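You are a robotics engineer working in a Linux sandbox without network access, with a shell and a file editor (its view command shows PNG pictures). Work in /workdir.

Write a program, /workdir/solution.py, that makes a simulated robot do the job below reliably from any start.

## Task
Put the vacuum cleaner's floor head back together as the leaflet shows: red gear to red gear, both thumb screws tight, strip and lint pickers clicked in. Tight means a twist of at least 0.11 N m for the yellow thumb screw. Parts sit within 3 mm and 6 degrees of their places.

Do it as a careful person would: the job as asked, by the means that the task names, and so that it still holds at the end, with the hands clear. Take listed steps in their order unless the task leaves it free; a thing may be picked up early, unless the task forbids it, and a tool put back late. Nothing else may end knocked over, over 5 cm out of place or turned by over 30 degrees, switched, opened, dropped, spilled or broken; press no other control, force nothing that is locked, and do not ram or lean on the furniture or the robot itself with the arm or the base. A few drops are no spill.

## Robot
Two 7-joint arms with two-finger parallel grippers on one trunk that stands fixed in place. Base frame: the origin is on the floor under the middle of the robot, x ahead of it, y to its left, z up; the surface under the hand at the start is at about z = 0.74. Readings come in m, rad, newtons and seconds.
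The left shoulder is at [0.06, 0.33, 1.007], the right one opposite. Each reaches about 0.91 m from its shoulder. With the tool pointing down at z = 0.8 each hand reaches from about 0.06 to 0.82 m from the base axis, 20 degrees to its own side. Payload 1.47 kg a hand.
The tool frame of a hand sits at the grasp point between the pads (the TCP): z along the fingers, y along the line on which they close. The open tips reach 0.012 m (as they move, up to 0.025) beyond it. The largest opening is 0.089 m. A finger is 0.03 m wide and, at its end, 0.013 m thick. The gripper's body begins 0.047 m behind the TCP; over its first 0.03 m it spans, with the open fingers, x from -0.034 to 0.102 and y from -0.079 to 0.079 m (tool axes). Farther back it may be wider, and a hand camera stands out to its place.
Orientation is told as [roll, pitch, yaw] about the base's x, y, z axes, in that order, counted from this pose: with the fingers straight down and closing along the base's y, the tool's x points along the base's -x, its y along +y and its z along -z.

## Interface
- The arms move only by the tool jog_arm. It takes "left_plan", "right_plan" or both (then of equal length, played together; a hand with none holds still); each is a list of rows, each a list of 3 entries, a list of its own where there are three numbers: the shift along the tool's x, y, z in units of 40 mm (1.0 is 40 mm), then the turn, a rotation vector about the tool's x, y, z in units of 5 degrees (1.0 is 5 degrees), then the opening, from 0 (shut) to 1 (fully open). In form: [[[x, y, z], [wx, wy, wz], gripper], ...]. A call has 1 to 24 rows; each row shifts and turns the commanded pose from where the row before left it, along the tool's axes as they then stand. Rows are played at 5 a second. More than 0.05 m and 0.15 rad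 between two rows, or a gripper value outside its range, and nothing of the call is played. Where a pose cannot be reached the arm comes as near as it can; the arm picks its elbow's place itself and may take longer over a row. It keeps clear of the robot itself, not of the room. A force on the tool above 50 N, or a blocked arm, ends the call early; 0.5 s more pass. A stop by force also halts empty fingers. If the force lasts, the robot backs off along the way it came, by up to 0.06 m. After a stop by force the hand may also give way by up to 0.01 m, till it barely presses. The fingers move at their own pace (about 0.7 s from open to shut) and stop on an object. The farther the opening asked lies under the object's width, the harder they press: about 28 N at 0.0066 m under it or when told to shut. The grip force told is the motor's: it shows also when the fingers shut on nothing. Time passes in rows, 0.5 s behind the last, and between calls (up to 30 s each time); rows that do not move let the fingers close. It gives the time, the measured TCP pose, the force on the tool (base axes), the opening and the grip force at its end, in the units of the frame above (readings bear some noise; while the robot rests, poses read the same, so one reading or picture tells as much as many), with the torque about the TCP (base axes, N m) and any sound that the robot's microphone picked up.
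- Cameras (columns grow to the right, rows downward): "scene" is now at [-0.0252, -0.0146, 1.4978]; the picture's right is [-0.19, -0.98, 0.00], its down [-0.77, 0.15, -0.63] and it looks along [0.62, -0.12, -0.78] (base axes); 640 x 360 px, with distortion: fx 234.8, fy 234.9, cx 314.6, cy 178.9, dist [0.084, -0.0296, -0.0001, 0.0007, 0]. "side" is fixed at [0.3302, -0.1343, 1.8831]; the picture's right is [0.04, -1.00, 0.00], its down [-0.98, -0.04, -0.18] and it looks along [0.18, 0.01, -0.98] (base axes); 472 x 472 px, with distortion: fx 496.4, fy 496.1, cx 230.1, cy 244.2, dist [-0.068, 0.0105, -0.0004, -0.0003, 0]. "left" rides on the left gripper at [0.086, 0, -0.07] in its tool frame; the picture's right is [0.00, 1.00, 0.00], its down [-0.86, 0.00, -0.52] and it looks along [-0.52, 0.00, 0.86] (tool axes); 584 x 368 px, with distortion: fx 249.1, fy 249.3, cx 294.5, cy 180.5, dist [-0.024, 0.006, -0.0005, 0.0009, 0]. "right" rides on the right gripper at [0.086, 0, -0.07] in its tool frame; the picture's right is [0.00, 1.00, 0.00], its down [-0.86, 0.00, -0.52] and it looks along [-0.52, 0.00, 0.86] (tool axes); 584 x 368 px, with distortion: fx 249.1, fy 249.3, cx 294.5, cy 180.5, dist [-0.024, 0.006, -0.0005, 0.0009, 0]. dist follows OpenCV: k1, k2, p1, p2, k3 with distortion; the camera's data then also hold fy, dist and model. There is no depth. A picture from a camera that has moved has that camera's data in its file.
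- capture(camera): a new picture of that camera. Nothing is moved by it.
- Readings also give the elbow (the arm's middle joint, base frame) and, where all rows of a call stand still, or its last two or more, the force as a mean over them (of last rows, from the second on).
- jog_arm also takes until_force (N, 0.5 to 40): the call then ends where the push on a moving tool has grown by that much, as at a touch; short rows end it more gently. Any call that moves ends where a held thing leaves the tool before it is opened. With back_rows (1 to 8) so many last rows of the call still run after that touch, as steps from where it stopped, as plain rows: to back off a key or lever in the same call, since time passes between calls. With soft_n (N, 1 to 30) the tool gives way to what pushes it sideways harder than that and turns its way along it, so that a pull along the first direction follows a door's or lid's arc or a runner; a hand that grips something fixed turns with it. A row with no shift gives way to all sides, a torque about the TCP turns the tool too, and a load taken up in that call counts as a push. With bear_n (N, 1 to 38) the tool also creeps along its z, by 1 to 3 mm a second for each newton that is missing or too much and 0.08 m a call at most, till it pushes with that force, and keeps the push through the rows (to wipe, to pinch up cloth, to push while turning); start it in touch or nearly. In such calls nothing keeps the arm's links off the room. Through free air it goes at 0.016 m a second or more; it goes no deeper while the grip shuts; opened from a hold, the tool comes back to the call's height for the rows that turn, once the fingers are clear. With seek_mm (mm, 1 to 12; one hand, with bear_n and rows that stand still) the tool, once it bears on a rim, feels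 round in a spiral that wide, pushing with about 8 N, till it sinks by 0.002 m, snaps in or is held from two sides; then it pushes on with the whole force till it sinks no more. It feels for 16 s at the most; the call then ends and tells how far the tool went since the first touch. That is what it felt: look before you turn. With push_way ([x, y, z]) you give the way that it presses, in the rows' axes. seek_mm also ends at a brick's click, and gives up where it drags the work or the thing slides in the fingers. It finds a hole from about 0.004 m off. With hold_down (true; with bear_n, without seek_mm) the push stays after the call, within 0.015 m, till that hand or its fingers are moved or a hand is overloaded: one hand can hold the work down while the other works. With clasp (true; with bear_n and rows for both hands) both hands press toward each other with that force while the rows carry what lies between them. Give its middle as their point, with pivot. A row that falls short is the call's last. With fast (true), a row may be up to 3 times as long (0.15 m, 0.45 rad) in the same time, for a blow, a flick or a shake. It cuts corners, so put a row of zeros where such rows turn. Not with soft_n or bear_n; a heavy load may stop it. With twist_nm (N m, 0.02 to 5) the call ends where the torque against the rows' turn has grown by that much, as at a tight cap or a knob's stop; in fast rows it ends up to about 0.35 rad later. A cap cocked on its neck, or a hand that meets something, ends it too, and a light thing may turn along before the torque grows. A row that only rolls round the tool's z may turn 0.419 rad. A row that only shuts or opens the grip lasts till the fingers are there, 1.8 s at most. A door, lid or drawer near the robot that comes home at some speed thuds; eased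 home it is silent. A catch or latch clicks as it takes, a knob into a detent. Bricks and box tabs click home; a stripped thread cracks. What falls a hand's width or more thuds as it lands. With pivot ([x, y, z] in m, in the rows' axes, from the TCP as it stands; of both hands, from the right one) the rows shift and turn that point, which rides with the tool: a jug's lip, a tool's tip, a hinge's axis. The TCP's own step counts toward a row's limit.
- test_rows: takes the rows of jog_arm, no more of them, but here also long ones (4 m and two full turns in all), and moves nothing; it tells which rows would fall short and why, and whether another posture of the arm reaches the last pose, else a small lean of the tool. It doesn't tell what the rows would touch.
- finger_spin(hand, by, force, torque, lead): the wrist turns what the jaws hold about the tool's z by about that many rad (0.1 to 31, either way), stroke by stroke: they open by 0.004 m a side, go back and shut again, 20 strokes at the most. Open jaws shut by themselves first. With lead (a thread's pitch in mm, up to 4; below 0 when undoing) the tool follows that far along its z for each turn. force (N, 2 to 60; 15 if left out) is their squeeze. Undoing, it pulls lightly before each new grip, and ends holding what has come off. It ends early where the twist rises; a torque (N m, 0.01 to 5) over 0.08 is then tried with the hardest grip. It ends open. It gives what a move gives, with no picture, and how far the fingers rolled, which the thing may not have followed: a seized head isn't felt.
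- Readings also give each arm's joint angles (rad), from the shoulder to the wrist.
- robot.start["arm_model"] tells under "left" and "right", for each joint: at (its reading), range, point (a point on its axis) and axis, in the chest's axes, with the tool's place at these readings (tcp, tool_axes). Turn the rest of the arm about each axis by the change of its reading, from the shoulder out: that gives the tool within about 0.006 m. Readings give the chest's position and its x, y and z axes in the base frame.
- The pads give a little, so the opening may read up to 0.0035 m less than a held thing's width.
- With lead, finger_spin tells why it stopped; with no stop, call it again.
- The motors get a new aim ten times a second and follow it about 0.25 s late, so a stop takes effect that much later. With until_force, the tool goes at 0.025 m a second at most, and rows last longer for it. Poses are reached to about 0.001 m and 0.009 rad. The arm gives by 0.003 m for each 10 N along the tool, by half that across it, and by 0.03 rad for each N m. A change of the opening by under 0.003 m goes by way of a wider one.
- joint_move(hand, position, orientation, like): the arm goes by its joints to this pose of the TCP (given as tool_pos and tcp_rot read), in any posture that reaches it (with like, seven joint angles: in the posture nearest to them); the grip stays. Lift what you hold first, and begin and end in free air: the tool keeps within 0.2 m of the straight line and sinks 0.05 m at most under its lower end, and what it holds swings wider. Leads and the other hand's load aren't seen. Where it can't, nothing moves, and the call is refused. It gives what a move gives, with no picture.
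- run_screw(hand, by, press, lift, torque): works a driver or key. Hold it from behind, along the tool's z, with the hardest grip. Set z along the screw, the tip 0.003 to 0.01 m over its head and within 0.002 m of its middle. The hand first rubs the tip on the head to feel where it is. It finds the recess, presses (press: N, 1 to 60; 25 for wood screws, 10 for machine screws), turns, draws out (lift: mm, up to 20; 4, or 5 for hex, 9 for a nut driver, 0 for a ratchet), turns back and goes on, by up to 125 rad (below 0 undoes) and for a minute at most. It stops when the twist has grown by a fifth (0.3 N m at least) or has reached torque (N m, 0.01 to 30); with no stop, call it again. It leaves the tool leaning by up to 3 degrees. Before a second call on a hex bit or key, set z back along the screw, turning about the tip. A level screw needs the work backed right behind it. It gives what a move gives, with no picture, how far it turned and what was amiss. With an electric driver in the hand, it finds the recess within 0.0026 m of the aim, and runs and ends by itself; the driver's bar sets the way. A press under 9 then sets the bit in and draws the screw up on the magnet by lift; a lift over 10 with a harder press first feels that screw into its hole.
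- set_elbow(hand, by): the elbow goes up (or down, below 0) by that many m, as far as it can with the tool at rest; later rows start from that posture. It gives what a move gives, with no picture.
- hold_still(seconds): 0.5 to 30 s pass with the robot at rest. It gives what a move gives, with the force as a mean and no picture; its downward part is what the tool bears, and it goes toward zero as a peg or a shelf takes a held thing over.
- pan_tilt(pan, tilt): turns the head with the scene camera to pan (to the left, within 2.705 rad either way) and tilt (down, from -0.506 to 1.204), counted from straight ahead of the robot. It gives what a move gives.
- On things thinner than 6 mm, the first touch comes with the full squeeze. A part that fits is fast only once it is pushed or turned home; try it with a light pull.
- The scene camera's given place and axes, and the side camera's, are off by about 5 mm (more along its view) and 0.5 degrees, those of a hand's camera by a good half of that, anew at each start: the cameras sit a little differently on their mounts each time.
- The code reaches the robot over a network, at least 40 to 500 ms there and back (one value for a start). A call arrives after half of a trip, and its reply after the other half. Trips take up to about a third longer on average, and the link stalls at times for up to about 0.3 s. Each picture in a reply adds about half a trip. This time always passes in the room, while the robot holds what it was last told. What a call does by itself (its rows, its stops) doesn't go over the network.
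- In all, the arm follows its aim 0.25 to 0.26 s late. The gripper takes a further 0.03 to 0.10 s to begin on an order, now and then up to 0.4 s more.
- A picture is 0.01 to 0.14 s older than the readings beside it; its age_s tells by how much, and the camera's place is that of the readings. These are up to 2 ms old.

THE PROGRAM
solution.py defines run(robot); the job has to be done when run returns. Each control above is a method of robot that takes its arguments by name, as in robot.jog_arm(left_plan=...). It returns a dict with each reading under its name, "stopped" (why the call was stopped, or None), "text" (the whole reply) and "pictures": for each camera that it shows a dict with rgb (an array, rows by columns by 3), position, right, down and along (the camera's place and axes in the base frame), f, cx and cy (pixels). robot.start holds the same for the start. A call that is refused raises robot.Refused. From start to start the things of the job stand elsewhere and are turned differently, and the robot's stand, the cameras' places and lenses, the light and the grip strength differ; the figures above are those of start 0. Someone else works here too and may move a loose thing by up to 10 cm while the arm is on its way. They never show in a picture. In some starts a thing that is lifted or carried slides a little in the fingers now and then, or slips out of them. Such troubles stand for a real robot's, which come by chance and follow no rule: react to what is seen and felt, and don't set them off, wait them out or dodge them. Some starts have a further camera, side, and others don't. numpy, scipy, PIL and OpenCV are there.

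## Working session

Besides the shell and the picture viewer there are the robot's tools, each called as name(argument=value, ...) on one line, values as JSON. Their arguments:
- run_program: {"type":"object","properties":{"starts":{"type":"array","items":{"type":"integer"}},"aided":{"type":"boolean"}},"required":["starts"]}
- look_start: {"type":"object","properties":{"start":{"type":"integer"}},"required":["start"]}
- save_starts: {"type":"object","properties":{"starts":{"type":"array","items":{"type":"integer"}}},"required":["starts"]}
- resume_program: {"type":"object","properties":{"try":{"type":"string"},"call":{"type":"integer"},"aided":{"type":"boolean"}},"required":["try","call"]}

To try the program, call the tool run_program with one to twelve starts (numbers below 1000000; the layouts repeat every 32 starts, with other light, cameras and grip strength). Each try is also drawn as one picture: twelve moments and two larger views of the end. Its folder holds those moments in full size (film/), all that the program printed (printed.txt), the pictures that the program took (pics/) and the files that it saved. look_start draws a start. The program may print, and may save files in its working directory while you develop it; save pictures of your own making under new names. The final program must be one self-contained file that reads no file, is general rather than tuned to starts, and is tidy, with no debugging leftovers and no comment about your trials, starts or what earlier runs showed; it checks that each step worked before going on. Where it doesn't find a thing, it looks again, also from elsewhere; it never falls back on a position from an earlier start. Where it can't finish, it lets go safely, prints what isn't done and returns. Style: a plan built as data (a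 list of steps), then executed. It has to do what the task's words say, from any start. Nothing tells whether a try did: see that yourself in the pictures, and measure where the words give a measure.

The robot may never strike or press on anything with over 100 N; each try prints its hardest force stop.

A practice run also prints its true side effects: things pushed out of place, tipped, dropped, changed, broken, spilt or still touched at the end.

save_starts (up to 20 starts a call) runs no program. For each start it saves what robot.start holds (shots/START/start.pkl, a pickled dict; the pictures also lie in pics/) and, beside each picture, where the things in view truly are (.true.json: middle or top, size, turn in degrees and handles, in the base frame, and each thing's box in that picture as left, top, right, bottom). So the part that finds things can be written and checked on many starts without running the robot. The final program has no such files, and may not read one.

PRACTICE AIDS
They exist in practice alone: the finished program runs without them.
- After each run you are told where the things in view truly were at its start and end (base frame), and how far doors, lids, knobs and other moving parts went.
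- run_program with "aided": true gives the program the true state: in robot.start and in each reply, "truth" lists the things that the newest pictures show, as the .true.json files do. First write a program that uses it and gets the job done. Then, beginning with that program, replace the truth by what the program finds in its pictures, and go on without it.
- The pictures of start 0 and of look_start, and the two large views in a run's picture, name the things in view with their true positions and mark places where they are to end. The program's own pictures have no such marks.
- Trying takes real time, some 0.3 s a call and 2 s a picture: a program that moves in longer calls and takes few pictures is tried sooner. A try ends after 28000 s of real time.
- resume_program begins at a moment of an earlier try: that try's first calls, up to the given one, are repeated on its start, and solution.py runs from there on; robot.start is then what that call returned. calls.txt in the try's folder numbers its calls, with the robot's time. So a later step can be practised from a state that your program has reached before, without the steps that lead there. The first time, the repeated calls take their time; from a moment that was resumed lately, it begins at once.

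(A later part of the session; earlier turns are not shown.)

```bash
cd /workdir && ls && cat mk.sh && wc -l src/*.py exp/dev.py
```

```text
exp
mk.sh
pics
runs
shots
solution.py
src
start0
tools
view
#!/bin/bash
# mk.sh [final] [extra.py]
cd /workdir
if [ "$1" = final ]; then cat src/[a-z]_*.py | grep -v '#dev$' > solution.py
else cat src/[a-z]_*.py exp/dev.py $1 > solution.py; fi
(cd /tmp; python3 -c "exec(open('/workdir/solution.py').read())"); date
  212 src/a_geom.py
  179 src/b_view.py
  115 src/c_parts.py
  212 src/d_arm.py
  114 src/e_fit.py
  157 src/f_find.py
  110 src/g_plan.py
  232 src/h_bench.py
  277 src/i_work.py
   53 src/z_run.py
   40 exp/dev.py
 1701 total
```

```bash
cd /workdir && cat src/a_geom.py src/b_view.py src/c_parts.py
```

```text
"""Puts the vacuum cleaner's floor head together, in the order of its leaflet."""
import functools
import itertools
from collections import namedtuple

import cv2
import numpy as np
from scipy.ndimage import grey_dilation
from scipy.optimize import least_squares
from scipy.spatial.transform import Rotation

MM = 1e-3
UP = np.array([0.0, 0.0, 1.0])


# ------------------------------------------------------------------ poses (4 x 4 matrices)

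def pose(position=(0, 0, 0), turn=(0, 0, 0)):
    """A pose from a position (m) and a rotation vector (rad)."""
    out = np.eye(4)
    out[:3, :3] = Rotation.from_rotvec(turn).as_matrix()
    out[:3, 3] = position
    return out


def shift(x=0.0, y=0.0, z=0.0):
    """A shift in millimetres."""
    return pose(np.array([x, y, z], float) * MM)


def turn(x=0.0, y=0.0, z=0.0):
    """A turn given as a rotation vector in degrees."""
    return pose(turn=np.radians([x, y, z]))


def inverse(T):
    out = np.eye(4)
    out[:3, :3] = T[:3, :3].T
    out[:3, 3] = -T[:3, :3].T @ T[:3, 3]
    return out


def apply(T, points):
    return points @ T[:3, :3].T + T[:3, 3]


def turn_of(T):
    return Rotation.from_matrix(T[:3, :3]).as_rotvec()


def yaw_of(T):
    return np.degrees(np.arctan2(T[1, 0], T[0, 0]))


def wrap(degrees, period=360.0):
    return (degrees + period / 2) % period - period / 2


def gap(A, B):
    """Distance (mm) and angle (degrees) between two poses."""
    return (np.linalg.norm(A[:3, 3] - B[:3, 3]) / MM,
            np.degrees(np.linalg.norm(turn_of(inverse(A) @ B))))


def agree(A, B, millimetres, degrees):
    distance, angle = gap(A, B)
    return distance < millimetres and angle < degrees


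# ------------------------------------------------------------------ shapes

Solid = namedtuple('Solid', 'low high axis edges filled')


def box(x, y, z, edges=True):
    """A box between the given bounds (mm); without edges it only hides and obstructs."""
    bounds = np.sort(np.array([x, y, z], float), axis=1) * MM
    return Solid(bounds[:, 0], bounds[:, 1], None, edges, True)


def rod(axis, centre, radius, span, edges=True, filled=True):
    """A cylinder along a frame axis; centre holds the other two coordinates (mm)."""
    bounds = [(c - radius, c + radius) for c in centre]
    bounds.insert(axis, span)
    return box(*bounds, edges)._replace(axis=axis, filled=filled)


def ring(axis, centre, radius, level):
    """The rim of a round hole."""
    return rod(axis, centre, radius, (level, level), filled=False)


def tray(x, y, z, wall):
    """Four walls round the opening |x| by |y|."""
    return [box((x[0] - wall, x[1] + wall), (y[0] - wall, y[0]), z),
            box((x[0] - wall, x[1] + wall), (y[1], y[1] + wall), z),
            box((x[0] - wall, x[0]), y, z), box((x[1], x[1] + wall), y, z)]


def fork(x, y, half, slot, z, seat):
    """An upright with a notch in its top."""
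    return [box(x, (y - half, y + half), (z[0], seat)),
            box(x, (y - half, y - slot), (seat, z[1])), box(x, (y + slot, y + half), (seat, z[1]))]


def crosses(points, eye, middle, half, axis=None):
    """Which of the lines from the points to the eye pass through a box, or a cylinder within it."""
    start, way = ((points - middle) / half).T.copy(), ((eye - points) / half).T.copy() + 1e-12
    t1, t2 = (-1 - start) / way, (1 - start) / way
    enter, leave = np.minimum(t1, t2).max(axis=0), np.maximum(t1, t2).min(axis=0)
    if axis is not None:
        s, w = np.delete(start, axis, axis=0), np.delete(way, axis, axis=0)
        a, b = (w * w).sum(axis=0), (s * w).sum(axis=0)
        root = np.sqrt(np.maximum(b * b - a * ((s * s).sum(axis=0) - 1), 0))
        enter, leave = np.maximum(enter, (-b - root) / a), np.minimum(leave, (-b + root) / a)
    return (leave > np.maximum(enter, 0)) & (enter < 1)


class Shape:
    """A union of boxes and cylinders with points sampled along its edges."""

    def __init__(self, solids, pitch=2.0):
        self.solids = solids
        self.pitch = pitch * MM
        self.middle = np.array([(s.low + s.high) / 2 for s in solids])
        self.half = np.array([(s.high - s.low) / 2 for s in solids])
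        self.low = (self.middle - self.half).min(axis=0)
        self.high = (self.middle + self.half).max(axis=0)
        self.index, self.unit, self.tangent = self._sample_edges()
        self.points = self.middle[self.index] + self.unit * self.half[self.index]

    def _spread(self, length):
        count = max(1, int(round(length / self.pitch)))
        return (np.arange(count) + 0.5) / count * 2 - 1

    def _sample_edges(self):
        rows = [np.zeros((0, 7))]
        for i, solid in enumerate(self.solids):
            if not solid.edges:
                continue
            for axis in range(3) if solid.axis is None else [solid.axis]:
                a, b = (axis + 1) % 3, (axis + 2) % 3
                for side_a, side_b in itertools.product((-1, 1), repeat=2):
                    if solid.axis is None:
                        along = self._spread(2 * self.half[i, axis])
                        unit = np.zeros((len(along), 3))
                        unit[:, axis], unit[:, a], unit[:, b] = along, side_a, side_b
                        tangent, first, second = (np.eye(3)[[k] * len(along)] for k in (axis, a, b))
                    elif solid.filled or side_a > 0:
                        angle = (self._spread(np.pi * self.half[i, a]) + side_b) * np.pi / 2
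                        first = np.zeros((len(angle), 3))
                        first[:, a], first[:, b] = np.cos(angle), np.sin(angle)
                        second = np.eye(3)[[axis] * len(angle)]
                        unit, tangent = first + side_a * second, np.cross(second, first)
                    else:
                        continue
                    points = self.middle[i] + unit * self.half[i]
                    q = [self.holds(points + 2e-5 * (m * first + n * second))
                         for m, n in ((1, 1), (1, -1), (-1, -1), (-1, 1))]
                    sharp = (np.sum(q, axis=0) % 2 == 1) | (not solid.filled)
                    rows.append(np.c_[np.full(len(unit), i), unit, tangent][sharp])
        rows = np.vstack(rows)
        return rows[:, 0].astype(int), rows[:, 1:4], rows[:, 4:]

    def holds(self, points, margin=0.0):
        """Which of the points lie within the shape grown by the margin."""
        inside = np.zeros(len(points), bool)
        for solid, middle, half in zip(self.solids, self.middle, self.half):
            if solid.filled:
                unit = (points - middle) / np.maximum(half + margin, 1e-9)
                within = (np.abs(unit) <= 1).all(axis=1)
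                if solid.axis is not None:
                    within &= (np.delete(unit, solid.axis, axis=1) ** 2).sum(axis=1) <= 1
                inside |= within
        return inside

    def hides(self, points, eye, margin=-3e-5):
        """Which of the points the shape, grown by the margin, hides from the eye."""
        hidden = np.zeros(len(points), bool)
        rest = np.flatnonzero(crosses(points, eye, (self.low + self.high) / 2, (self.high - self.low) / 2 + margin))
        for solid, middle, half in zip(self.solids, self.middle, self.half):
            if solid.filled and len(rest):
                met = crosses(points[rest], eye, middle, half + margin, solid.axis)
                hidden[rest[met]] = True
                rest = rest[~met]
        return hidden

    def samples(self, eye):
        """Solid numbers, unit coordinates and tangents of edges and of outlines of cylinders."""
        index, unit, tangent = [self.index], [self.unit], [self.tangent]
        for i, solid in enumerate(self.solids):
            if solid.axis is None or not (solid.edges and solid.filled):
                continue
            axis = np.eye(3)[solid.axis]
            toward = (eye - self.middle[i]) * (1 - axis)
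            ratio = self.half[i, solid.axis - 1] / max(np.linalg.norm(toward), 1e-9)
            if ratio < 0.9:
                toward /= np.linalg.norm(toward)
                along = self._spread(2 * self.half[i, solid.axis])[:, None] * axis
                for side in (-1, 1):
                    unit.append(along + ratio * toward
                                + side * np.sqrt(1 - ratio ** 2) * np.cross(axis, toward))
                    index.append(np.full(len(along), i))
                    tangent.append(np.tile(axis, (len(along), 1)))
        return np.concatenate(index), np.vstack(unit), np.vstack(tangent)

    def edges(self, eye):
        """Points and tangents of the edges that show from the eye."""
        index, unit, tangent = self.samples(eye)
        points = self.middle[index] + unit * self.half[index]
        seen = ~self.hides(points, eye)
        return points[seen], tangent[seen]


# ------------------------------------------------------------------ the hand

FULL_OPENING = 89.0
TOOL_DOWN = turn(y=180)
CAMERA = shift(86.35, 0, -70.05) @ turn(y=-31.22) @ turn(z=90)


def tip_reach(opening):
    """How far (mm) the finger tips stand beyond the TCP at this opening (mm)."""
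    return float(np.sqrt(55.0 ** 2 - (opening / 2 - 9.0) ** 2) - 30.0)


@functools.lru_cache(maxsize=None)
def hand_shape(opening):
    """Fingers, their links, the gripper's body, its camera and the wrist, in the tool frame."""
    tip, inner = tip_reach(opening), opening / 2
    solids = [box((-36, 36), (-50, 50), (-260, -47)), box((36, 104), (-26, 26), (-130, -47))]
    for side in (-1, 1):
        solids += [box((-15, 15), (side * inner, side * (inner + 13)), (tip - 40, tip)),
                   box((-18, 18), (side * inner, side * (inner + 35)), (-70, tip - 36))]
    return Shape(solids, 4.0)


@functools.lru_cache(maxsize=None)
def hand_in_view(opening):
    """The part of the hand that its own camera sees."""
    solids = hand_shape(opening).solids
    return Shape([solid._replace(edges=False) for solid in solids[:1] + solids[2:]])


# ------------------------------------------------------------------ pictures

TONES = np.array([[0.25, 0.5, 0.25], [1, 0, -1], [-0.5, 1, -0.5]], np.float32)   # bright, warm, green
COLOURS = {   # bounds of the three tones, as logarithms of their ratios to the table's wood
    'wood': ((-9, 9), (-0.12, 0.2), (-0.04, 0.04)),
    'blue': ((-9, 9), (-9, -0.44), (-0.15, 0.1)),
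    'grey': ((-0.65, 9), (-0.42, -0.18), (-0.09, -0.016)),
    'mint': ((-0.65, 9), (-0.42, -0.15), (-0.016, 0.06)),
    'white': ((-0.5, 9), (-0.26, -0.09), (-0.06, 0.0)),
    'dark': ((-9, -0.5), (-0.5, -0.05), (-0.12, 0.08)),
    'ink': ((-9, -0.6), (-9, 9), (-9, 9)),
    'blank': ((-0.55, 9), (-9, 9), (-9, 9)),
    'red': ((-9, 9), (0.1, 9), (-9, -0.15)),
    'yellow': ((-9, 9), (0.45, 9), (0.12, 9))}
COLOUR_BLUR = np.array([0.2, 0.06, 0.015], np.float32)


class Lens:
    """What is learnt about one camera: how it sits on its mount and how it renders the wood."""

    def __init__(self):
        self.mount = np.eye(4)
        self.wood = np.zeros(3, np.float32)

    def learn_wood(self, views, table):
        grid = np.mgrid[0.4:0.8:0.01, -0.6:0.4:0.01, table:table + 1].reshape(3, -1).T
        tones = np.vstack([view.read(view.tones, view.project(grid[view.clear(grid)])) for view in views])
        self.wood = np.percentile(tones, 70, axis=0)
        for _ in range(5):
            self.wood = np.median(tones[np.abs(tones - self.wood)[:, 1] < 0.12], axis=0)


class View:
    """A picture from a hand's camera, with the camera's model."""

    def __init__(self, picture, lens, opening):
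        self.rgb = np.asarray(picture['rgb'])
        self.focal = np.array([picture['f'], picture.get('fy', picture['f'])], float)
        self.centre = np.array([picture['cx'], picture['cy']], float)
        self.dist = np.array(picture.get('dist', np.zeros(5)), float)
        self.told = np.eye(4)
        axes = np.array([picture['right'], picture['down'], picture['along']], float).T
        self.told[:3, :3] = Rotation.from_matrix(axes).as_matrix()
        self.told[:3, 3] = picture['position']
        self.lens, self.hand = lens, hand_in_view(min(round(opening), FULL_OPENING))
        light = cv2.GaussianBlur(self.rgb.astype(np.float32), (0, 0), 0.6) + 12.0
        self.levels, self.tones = light @ TONES.T, np.log(light) @ TONES.T
        self.tones[..., 0] -= np.percentile(self.tones[::4, ::4, 0], 75)
        self.shares, self.past_hand = {}, None

    @property
    def camera(self):
        return self.told @ self.lens.mount

    @property
    def tool(self):
        return self.told @ inverse(CAMERA)

    def share(self, colour):
        """An image that is 1 where the picture has this colour and 0 where it has not."""
        if colour not in self.shares:
            low, high = np.array(COLOURS[colour], np.float32).T + self.lens.wood
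            within = np.minimum(self.tones - low, high - self.tones) / COLOUR_BLUR
            self.shares[colour] = np.clip(within.min(axis=2) + 0.5, 0, 1).astype(np.float32)
        return self.shares[colour]

    def pixels(self, points):
        """Pixels of points given in the camera's frame."""
        depth = np.maximum(points[..., 2], 1e-3)
        x, y = np.clip(points[..., 0] / depth, -2, 2), np.clip(points[..., 1] / depth, -2, 2)
        k1, k2, p1, p2, k3 = self.dist
        r = x * x + y * y
        bounded = np.minimum(r, 2.5)
        radial = 1 + bounded * (k1 + bounded * (k2 + bounded * k3))
        return np.stack([x * radial + 2 * p1 * x * y + p2 * (r + 2 * x * x),
                         y * radial + 2 * p2 * x * y + p1 * (r + 2 * y * y)], -1) * self.focal + self.centre

    def project(self, points):
        return self.pixels(apply(inverse(self.camera), points))

    def on_plane(self, pixels, height):
        """Where the rays through these pixels meet the level plane at this height."""
        matrix = np.array([[self.focal[0], 0, self.centre[0]], [0, self.focal[1], self.centre[1]], [0, 0, 1]])
        flat = cv2.undistortPoints(np.asarray(pixels, float).reshape(-1, 1, 2), matrix, self.dist)[:, 0]
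        camera = self.camera
        rays = np.c_[flat, np.ones(len(flat))] @ camera[:3, :3].T
        return camera[:3, 3] + rays * ((height - camera[2, 3]) / np.minimum(rays[:, 2:], -1e-3))

    def within(self, pixels, border=3):
        rows, columns = self.rgb.shape[:2]
        return ((pixels >= border) & (pixels < (columns - 1 - border, rows - 1 - border))).all(axis=-1)

    def clear(self, points, others=()):
        """Which points are in the picture and hidden by neither the hand nor the other things."""
        eye = self.camera[:3, 3]
        free = self.within(self.project(points))
        for shape, where in [(self.hand, self.tool), *others]:
            back = inverse(where)
            free[free] = ~shape.hides(apply(back, points[free]), apply(back, eye), 0.8 * MM)
        return free

    def open_to(self, height, others=()):
        """An image, a quarter as wide, that is 1 where nothing hides the plane at this height."""
        if others or self.past_hand is None:
            rows, columns = self.rgb.shape[:2]
            coarse = np.mgrid[0:rows:4, 0:columns:4][::-1].transpose(1, 2, 0)
            clear = self.clear(self.on_plane(coarse, height), others).reshape(coarse.shape[:2])
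            clear = cv2.erode(clear.astype(np.float32), np.ones((3, 3)))
            if others:
                return clear
            self.past_hand = clear
        return self.past_hand

    def read(self, image, pixels):
        """The image's values at these pixels, between pixels too."""
        flat = pixels.reshape(-1, 2).astype(np.float32)
        padded = np.resize(flat, (len(flat) // 512 + 1, 512, 2)) if len(flat) else np.zeros((1, 1, 2), np.float32)
        values = cv2.remap(image, padded, None, cv2.INTER_CUBIC, borderMode=cv2.BORDER_REPLICATE)
        return values.reshape((-1,) + image.shape[2:])[:len(flat)].reshape(pixels.shape[:-1] + image.shape[2:])

    def edges(self, shape, where, others=()):
        """Visible edge points of a shape (in its own frame), their pixels and their normals."""
        points, tangents = shape.edges(apply(inverse(where), self.camera[:3, 3]))
        free = self.clear(apply(where, points), others)
        points, tangents = points[free], tangents[free]
        pixels = self.project(apply(where, points))
        along = self.project(apply(where, points + 1e-4 * tangents)) - pixels
        along /= np.maximum(np.linalg.norm(along, axis=1, keepdims=True), 1e-9)
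        return points, pixels, np.c_[-along[:, 1], along[:, 0]]

    def steps(self, pixels, normals, reach):
        """Offsets along the normals and the strength of each step in tone or hue that lies there."""
        offsets = np.arange(-np.ceil(reach) - 1.5, np.ceil(reach) + 1.6, 0.5)
        line = pixels[:, None] + offsets[:, None] * normals[:, None]
        along = np.c_[normals[:, 1], -normals[:, 0]][:, None]
        profile = sum(self.read(self.levels, line + k * along) for k in (-1, 0, 1)) / 3
        slope = np.linalg.norm((profile[:, 2:] - profile[:, :-2]) * (1.0, 1.5, 1.5), axis=2)
        before, middle, after = slope[:, :-2], slope[:, 1:-1], slope[:, 2:]
        bend = np.minimum(before - 2 * middle + after, -1e-9)
        return (offsets[2:-2] + np.clip(0.25 * (before - after) / bend, -0.25, 0.25),
                middle * (middle >= before) * (middle > after) / profile[:, 2:-2, 0])

    def nearest_steps(self, pixels, normals, reach):
        """Offset and strength of the best step along each normal."""
        offsets, strength = self.steps(pixels, normals, reach)
        best = np.arange(len(pixels)), (np.sqrt(strength) * np.exp(-(offsets / reach) ** 2)).argmax(axis=1)
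        return offsets[best], strength[best]


# ------------------------------------------------------------------ the things (mm, own frames)

SIDES = (-1, 1)
SOCKET, FORKS, BOSS, POCKET = (117.0, -36.5), (55.0, 41.45), (111.0, 41.45), (21.4, 41.45)
RIM, FLOOR, DECK, CHANNEL = 34.0, 4.5, 10.0, 2.4


def wheel_forks(x, y, z, seat):
    return [solid for s in SIDES for solid in fork((x + s * 8.7, x + s * 13.6), y, 7.9, 3.65, z, seat)]


def housing_shape():
    solids = [box((-135, 135), (-70.1, 70.1), (0, FLOOR)), *tray((-131.75, 131.75), (-66.85, 66.85), (FLOOR, RIM), 3.25),
              box((-131.75, 89.8), (-2.45, 0.45), (FLOOR, RIM)), rod(0, (-10, 21), 10, (94, 104)),
              box((92, 126), (5, 26), (FLOOR, 28), False), rod(1, (0, 18), 16, (70.1, 130)),
              box((-133, 133), (-74, -70.1), (4, 20), False)]
    for s in SIDES:
        x, y = s * SOCKET[0], SOCKET[1]
        solids += tray((x - 7.4, x + 7.4), (y - 12.4, y + 12.4), (FLOOR, 15.7), 2.95)
        solids += [rod(2, (s * BOSS[0], BOSS[1]), 8.1, (FLOOR, RIM)), ring(2, (s * BOSS[0], BOSS[1]), 3.0, RIM)]
        solids += wheel_forks(s * FORKS[0], FORKS[1], (FLOOR, RIM), 27.2)
    return Shape(solids, 3.0)


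def plate_shape():
    z = (7.2, DECK)
    solids = [box((-135, 135), y, z) for y in ((-70.3, -58.4), (-14.6, 19.6), (63.35, 70.3))]
    solids += [box(x, (-58.4, -14.6), z) for x in ((-135, -105.3), (107.3, 135))]
    solids += [box(x, (19.6, 63.35), z) for x in ((-135, -65), (-45.1, 45.1), (65, 135))]
    solids += tray((-100.6, 100.6), (CHANNEL - 2.7, CHANNEL + 2.7), (DECK, 17.7), 3.0)
    for s in SIDES:
        x, y = s * POCKET[0], POCKET[1]
        solids += tray((x - 17.7, x + 17.7), (y - 6.75, y + 6.75), (DECK, 13), 1.4)
        solids += [ring(2, (s * BOSS[0], BOSS[1]), 3.7, DECK), box((s * 135, s * 138.4), (-24, 24), (0, DECK))]
        solids += [box((s * 86, s * 116), (t * 70.3, t * 73.2), (0, 8.5)) for t in SIDES]
    return Shape(solids, 3.0)


def stand_shape():
    solids = [box((-139.5, 139.5), (-44.5, 44.5), (0, 5))]
    for s in SIDES:
        solids += fork((s * 111, s * 119), 22.2, 9, 4.6, (5, 33), 26)
        solids += [box((s * 62, s * 78), (-29.6 + t * 2.6, -29.6 + t * 5.6), (5, 11.5), False) for t in SIDES]
    return Shape(solids, 3.0)


def holder_shape():
    solids = [box((-69.5, 69.5), (-51.6, 51.6), (0, 4.7))]
    for s in SIDES:
        solids += [rod(2, (s * 35, -33.7), 7.9, (4.7, 21)), ring(2, (s * 35, -33.7), 3.3, 21)]
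        solids += wheel_forks(s * 35, 24, (4.7, 31), 25)
    return Shape(solids, 2.5)


def leaflet_shape():
    drawn = [((-201, 201), (10, 186)), ((-201, 0), (10, 98)), ((0, 100), (98, 186)), ((100, 201), (98, 186)),
             ((-201, -100), (98, 186)), ((56, 148), (14, 63)), ((66, 138), (17, 32))]
    return Shape([box((-211, 211), (2.5, 300), (-0.2, 0)), box((-210, 210), (3, 299), (-3, -0.2), False),
                  box((-210, 210), (90, 299), (-170, -3), False),
                  *(box(x, y, (0.1, 0.1))._replace(filled=False) for x, y in drawn)], 8.0)


Kind = namedtuple('Kind', 'name count shape paint alike rests')
HALF_TURN = (np.eye(4), turn(z=180))
ROLLED = tuple(turn(x=angle) for angle in range(0, 360, 10))
UPRIGHT = np.eye(4)


def patch(x, y, z):
    """All points (m) with these coordinates (mm)."""
    return np.array(list(itertools.product(x, y, z)), float) * MM


HOUSING = Kind('housing', 1, housing_shape(),
               [('blue', patch((-120, -60, 0, 60), (-60, -30, 20, 60), [14])), ('dark', patch([0], (90, 115), [18]))],
               [UPRIGHT], [UPRIGHT])
STAND = Kind('roller stand', 1, stand_shape(),
             [('mint', patch((-130, -60, 0, 60, 130), (-40, -10), [4]))], [UPRIGHT], [UPRIGHT])
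HOLDER = Kind('wheel holder', 1, holder_shape(),
              [('mint', patch((-60, 0, 60), (-42, 0, 42), [4]))], [UPRIGHT], [UPRIGHT])
LEAFLET = Kind('leaflet', 1, leaflet_shape(),
               [('ink', np.vstack([patch((75, 100, 125), [25], [0]), patch([101], [74], [0]),
                                   np.array([(-135, 54, 0), (-110, 45, 0), (-85, 36, 0), (-86, 85, 0)]) * MM])),
                ('blank', np.vstack([patch((-172, -30, 42, 162), (25, 65), [0]), patch((75, 125), [76], [0]),
                                     np.array([(-140, 22, 0), (-110, 14, 0), (-58, 85, 0)]) * MM]))],
               [UPRIGHT], [turn(x=62)])
BLOCK = Kind('bearing block', 2, Shape(fork((-6.9, 6.9), 0, 11.85, 4.65, (0.3, 29.7), 19.9), 1.0),
             [('white', patch([0], (-8, 8), (8, 16, 26)))], HALF_TURN, [UPRIGHT])
ROLLER = Kind('brush roller', 1,
              Shape([rod(0, (0, 0), 14.7, (-103.9, 92.5)), rod(0, (0, 0), 14.8, (94, 103.9)),
                     rod(0, (0, 0), 4.8, (-108.9, 108.9)), rod(0, (0, 0), 3.9, (-121.8, -108.9)),
                     rod(0, (0, 0), 3.0, (108.9, 121.8))], 2.0),
              [('dark', patch(range(-90, 80, 20), [0], [0])), ('red', patch([99], (-10, 0, 10), (0, 10)))],
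              ROLLED, [UPRIGHT])
WHEEL = Kind('wheel', 2,
             Shape([rod(0, (0, 0), 19.9, (-5.3, 5.3)), rod(0, (0, 0), 10.9, (-7.05, 7.05)),
                    rod(0, (0, 0), 2.9, (-13.2, 13.2))], 1.5),
             [('grey', patch([0], (-12, 0, 12), [15]))], [a @ b for a in HALF_TURN for b in ROLLED], [UPRIGHT])
PLATE = Kind('sole plate', 1, plate_shape(),
             [('grey', patch((-122, -85, 85, 122), (-64, 16, 62), [9]))], [UPRIGHT], [UPRIGHT])
SCREW = Kind('thumb screw', 2, Shape([rod(2, (0, 0), 11.3, (15, 24)), rod(2, (0, 0), 2.8, (0, 15))], 1.0),
             [('yellow', patch((-5, 5), (-5, 5), [21]))], [turn(z=angle) for angle in range(0, 360, 20)], [UPRIGHT])
STRIP = Kind('rubber strip', 1, Shape([box((-99.8, 99.8), (-1.95, 1.95), (0, 17.6))], 2.0),
             [('dark', patch(range(-90, 91, 20), [0], [13]))], HALF_TURN, [UPRIGHT])
PICKER = Kind('lint picker', 2,
              Shape([box((-16.8, 16.8), (-5.9, 5.9), (0.3, 10.5)), box((-16.4, 16.4), (-5.6, 5.6), (10.5, 13.4))], 1.0),
              [('red', patch((-11, 0, 11), [0], (5, 9)))], HALF_TURN, [UPRIGHT])

NESTS = {   # places on the stands that are made for a kind of part
    ROLLER.name: (STAND, [shift(0, 22.2, 30) @ half for half in HALF_TURN]),
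    STRIP.name: (STAND, [shift(0, -29.6, 5)]),
    WHEEL.name: (HOLDER, [shift(s * 35, 24, 28) for s in SIDES]),
    SCREW.name: (HOLDER, [shift(s * 35, -33.7, 6) for s in SIDES])}
```

```bash
cd /workdir && cat src/d_arm.py exp/dev.py
```

```text
# ------------------------------------------------------------------ moving an arm

class Trouble(Exception):
    """A step went otherwise than planned."""


WRIST_BEHIND, WRIST_ASIDE, ARM_LENGTH = 0.247, 0.076, 0.640
GIVE = np.array([0.15, 0.15, 0.3]) * MM   # how far the arm yields to a newton, along the tool's axes


def tool_pose(position, yaw=0.0, pitch=0.0, roll=0.0):
    """A tool pose; with no pitch and roll the fingers point down."""
    return pose(position) @ turn(z=yaw) @ turn(x=roll, y=pitch) @ TOOL_DOWN


def yaw_and_lean(T):
    """Splits a tool's orientation into its yaw and a lean about a level axis (degrees)."""
    x, y, z, w = Rotation.from_matrix((T @ TOOL_DOWN)[:3, :3]).as_quat()
    yaw = wrap(np.degrees(2 * np.arctan2(z, w)))
    return yaw, np.degrees(turn_of(turn(z=-yaw) @ T @ TOOL_DOWN))[:2]


def moved(T, by):
    """The pose shifted in the base frame (m)."""
    return pose(by) @ T


def raised(T, millimetres):
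    return moved(T, UP * millimetres * MM)


def backed(T, millimetres):
    """The tool pose drawn back along its fingers."""
    return T @ shift(z=-millimetres)


class Arm:
    """One arm with its gripper and camera."""

    def __init__(self, robot, side):
        self.robot, self.side = robot, side
        self.reply = robot.start
        self.shoulder = (np.array(robot.start['chest position']) + np.array(robot.start['chest axes']).T
                         @ robot.start['arm_model'][side]['point'][0])
        self.aim, self.doubt = self.pose, 1.0
        self.camera_offsets = []
        self.lens = Lens()
        self.asked = min(self.opening, FULL_OPENING)
        self.load = None
        self.heard = ''
        self.shunned = []   # poses that proved out of reach or obstructed

    # -- readings

    def reading(self, name):
        return self.reply[f'{self.side}_{name}']

    @property
    def pose(self):
        return (pose(self.reading('tool_pos'), Rotation.from_euler('xyz', self.reading('tcp_rot')).as_rotvec())
                @ TOOL_DOWN)

    @property
    def opening(self):
        return self.reading('grip_width') / MM

    @property
    def force(self):
        return np.array(self.reply.get(f'{self.side}_mean force', self.reading('force')))

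    def call(self, name, **arguments):
        self.reply = getattr(self.robot, name)(**arguments)
        self.heard += ' '.join(line for line in self.reply['text'].splitlines() if line.startswith('heard'))
        return self.reply

    def resync(self):
        """After a call that ended by itself, the aim is known only from the readings."""
        here = self.pose
        self.aim, self.doubt = here @ pose(-GIVE * (self.force @ here[:3, :3])), 1.0

    def look(self):
        """A picture from the hand's camera at rest."""
        self.play([self.aim] * 2)
        picture = self.robot.capture(camera=self.side)['pictures'][self.side]
        view = View(picture, self.lens, self.opening + (3 if self.load else 0))
        self.camera_offsets.append((view.told @ inverse(CAMERA))[:3, 3] - self.pose[:3, 3])
        view.told = moved(view.told, -np.median(self.camera_offsets[-15:], axis=0))
        return view

    # -- reach

    def overreach(self, T):
        """By how much (m) the wrist would be too far from the shoulder."""
        flange = T[:3, 3] - WRIST_BEHIND * T[:3, 2] - self.shoulder
        axial = flange @ T[:3, 2]
        return np.hypot(axial, np.linalg.norm(flange - axial * T[:3, 2]) - WRIST_ASIDE) - ARM_LENGTH

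    def drawn_in(self, T):
        """The pose, drawn level toward the shoulder as far as the reach demands."""
        inward = (self.shoulder - T[:3, 3]) * (1, 1, 0)
        for _ in range(4):
            T = moved(T, inward / np.linalg.norm(inward) * max(self.overreach(T), 0))
        return T

    def wrist_spins(self, goal):
        """The two changes of yaw that lead to the goal, each with its bother, the lesser first."""
        change = wrap(yaw_and_lean(goal)[0] - yaw_and_lean(self.aim)[0])
        here, there = (np.degrees(np.arctan2(*(T[:3, 3] - self.shoulder)[1::-1])) for T in (self.aim, goal))
        model = self.robot.start['arm_model'][self.side]
        sense = np.sign(np.dot(model['axis'][6], model['tool_axes'][2]))
        low, high = np.degrees(model['range'][6])
        joint = np.degrees(self.reading('joint angles')[6]) - (low + high) / 2

        def bother(spin):
            spare = (high - low) / 2 - abs(joint - sense * (spin - there + here))
            return abs(spin) + 15 * max(25 - spare, 0)

        return sorted((bother(spin), spin) for spin in (change, change - np.copysign(360, change)))

    # -- rows

    @staticmethod
    def line(start, goal, step=40.0, spin=None):
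        """Poses along the straight way, about step (mm) apart; spin is the change of yaw."""
        (yaw, lean), (last_yaw, last_lean) = yaw_and_lean(start), yaw_and_lean(goal)
        spin = wrap(last_yaw - yaw) if spin is None else spin
        count = int(np.ceil(max(gap(start, goal)[0] / step,
                                np.hypot(spin, np.linalg.norm(last_lean - lean)) / 8.0) - 1e-6))
        return [tool_pose(start[:3, 3] + t * (goal[:3, 3] - start[:3, 3]), yaw + t * spin,
                          *(lean + t * (last_lean - lean))[::-1]) for t in np.arange(1, count + 1) / count]

    def _rows(self, aims):
        steps = [inverse(a) @ b for a, b in zip([self.aim] + aims, aims)]
        return [[(s[:3, 3] / 0.04).tolist(), (np.degrees(turn_of(s)) / 5).tolist(), self.asked / FULL_OPENING]
                for s in steps]

    def play(self, aims, **options):
        """Plays the aims as rows. Returns why it was stopped, or None."""
        for first in range(0, len(aims), 24):
            chunk = aims[first:first + 24]
            moving = gap(self.aim, chunk[-1])[0] > 1.0
            reply = self.call('jog_arm', **{f'{self.side}_plan': self._rows(chunk)}, **options)
            self.aim = chunk[-1]
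            distance, angle = gap(self.aim, self.pose)
            if reply['stopped'] or 'bear_n' in options or 'soft_n' in options or distance > 8 or angle > 2:
                self.resync()
            elif moving:
                self._learn_aim(distance)
            if reply['stopped']:
                return reply['stopped']
        return None

    def _learn_aim(self, distance):
        if (distance < 2.5 or self.doubt > 0.3) and np.linalg.norm(self.force) < 2.5:
            gain = self.doubt / (self.doubt + 0.5)
            error = inverse(self.aim) @ self.pose
            self.aim = self.aim @ pose(gain * error[:3, 3], gain * turn_of(error))
            self.doubt = self.doubt * (1 - gain) + 0.01

    def move(self, goal, step=40.0, **options):
        """Goes straight to the goal. Returns why it was stopped, or None."""
        return self.play(self.line(self.aim, goal, step), **options)

    def can_follow(self, aims):
        aims = aims[::-1][::(len(aims) - 1) // 24 + 1][::-1]
        try:
            return 'would fall short' not in self.robot.test_rows(**{f'{self.side}_plan': self._rows(aims)})['text']
        except self.robot.Refused:
            return False

    def routes(self, goal, height, back=np.inf):
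        """Ways to the goal over the height that cross no farther out than x = back.

        Each is three lists of aims: the rise, the way across and the descent.
        """
        up, over = (self.drawn_in(moved(T, UP * max(height - T[2, 3], 0))) for T in (self.aim, goal))
        first, second = (moved(T, (min(back - T[0, 3], 0), 0, 0)) for T in (up, over))
        for _, spin in self.wrist_spins(goal):
            across = self.line(up, first) + self.line(first, second, 38.0, spin) + self.line(second, over)
            yield self.line(self.aim, up), [self.drawn_in(T) for T in across], self.line(over, goal, 25.0)

    def settle(self, goal, within=0.3, tries=5):
        """Corrects the tool's place until its reading is level with the goal within so many mm."""
        self.move(goal, 10.0)
        for _ in range(tries):
            error = goal[:3, 3] - self.pose[:3, 3]
            if np.linalg.norm(error[:2]) < within * MM and abs(error[2]) < 2 * within * MM + 0.3 * MM:
                break
            self.play([moved(self.aim, 0.7 * error)])

    def bear(self, force, seconds=1.0, **options):
        """Pushes straight down with this force (N)."""
        self.play([self.aim] * round(5 * seconds), bear_n=force, push_way=(-self.aim[2, :3]).tolist(), **options)

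    def ease(self):
        """Stops pushing."""
        self.move(self.pose)

    def grip(self, opening):
        """Sets the fingers to this opening (mm) and waits for them."""
        self.asked = float(np.clip(opening, 0, FULL_OPENING))
        self.play([self.aim])
        return self.opening


def viewpoint(target, distance, yaw=0.0, slant=31.2):
    """The tool pose whose camera looks at the target from this far, slanting from the vertical."""
    camera = tool_pose((0, 0, 0), yaw, 31.2 - slant) @ CAMERA
    camera[:3, 3] = target - distance * camera[:3, 2]
    return camera @ inverse(CAMERA)

import pickle,sys,builtins
_LOG=open('log.txt','w'); _T=[0.0]; _LOOKS=[]; _LAST=[None]; _R=[None]
def note(*a): _LOG.write('%6.1f '%_T[0]+' '.join(map(str,a))+'\n'); _LOG.flush()
def print(*a): note('PRINT',*a); builtins.print('%.0f'%_T[0],*a)
def _f(v): return '['+' '.join('%.1f'%x for x in v)+']'
def show(T): return _f(T[:3,3]*1e3)+_f(np.degrees(turn_of(T)))
def delta(A,B,world=0):
    if world: return _f((A[:3,3]-B[:3,3])*1e3)+_f(np.degrees(turn_of(A@inverse(B))))
    return show(shift(z=-20)@A@inverse(B)@shift(z=20))
def st(a,tag='',g=None):
    r=a.reply
    note('  ',tag,delta(a.pose,g,1) if g is not None else show(a.pose),'F',_f(a.force),'w %.1f'%a.opening,[l[:150] for l in r['text'].split('\n') if l and not l.startswith(('t:','left','right','chest','head pan','stopped in row'))] or '', 'STOP' if r['stopped'] else '')
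class Spy:
    def __init__(s,r): s.__dict__['r']=r
    def __getattr__(s,k):
        f=getattr(s.r,k)
        if k in('start','Refused'): return f
        def g(**a):
            r=f(**a); _T[0]=r.get('t',_T[0]) or _T[0]
            if k=='capture': _LAST[0]=r
            if k=='test_rows' and 'would fall short' in r['text']: note('test_rows',r['text'][:260].replace('\n',' | '))
            for l in r['text'].split('\n'):
                if l.startswith('heard'): note('   ',l)
            return r
        return g
_init=Arm.__init__
def _dev_init(self,robot,*a,**k): _init(self,Spy(robot),*a,**k)
Arm.__init__=_dev_init
_look=Arm.look
def _dev_look(self):
    v=_look(self); d={k:x for k,x in _LAST[0]['pictures'][self.side].items() if k!='rgb'}
    b=_R[0]
    d.update(told=v.told,side=self.side,opening=self.opening+(3 if self.load else 0),t=_T[0],mount=self.lens.mount,wood=self.lens.wood,things=[(t.kind.name,t.pose,t.seat) for t in b.things],load=self.load and (self.load.kind.name,self.load.held,self.load.seen),truth=_LAST[0].get('truth'))
    note('look #%d'%len(_LOOKS),self.side); _LOOKS.append(d); pickle.dump(_LOOKS,open('looks.pkl','wb'))
    return v
Arm.look=_dev_look
def dev_start(b): _R[0]=b
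def check_truth(b): pass
def dev_end(b): note('END',[(t.kind.name,show(t.pose)) for t in b.things if t.kind is HOUSING])
```

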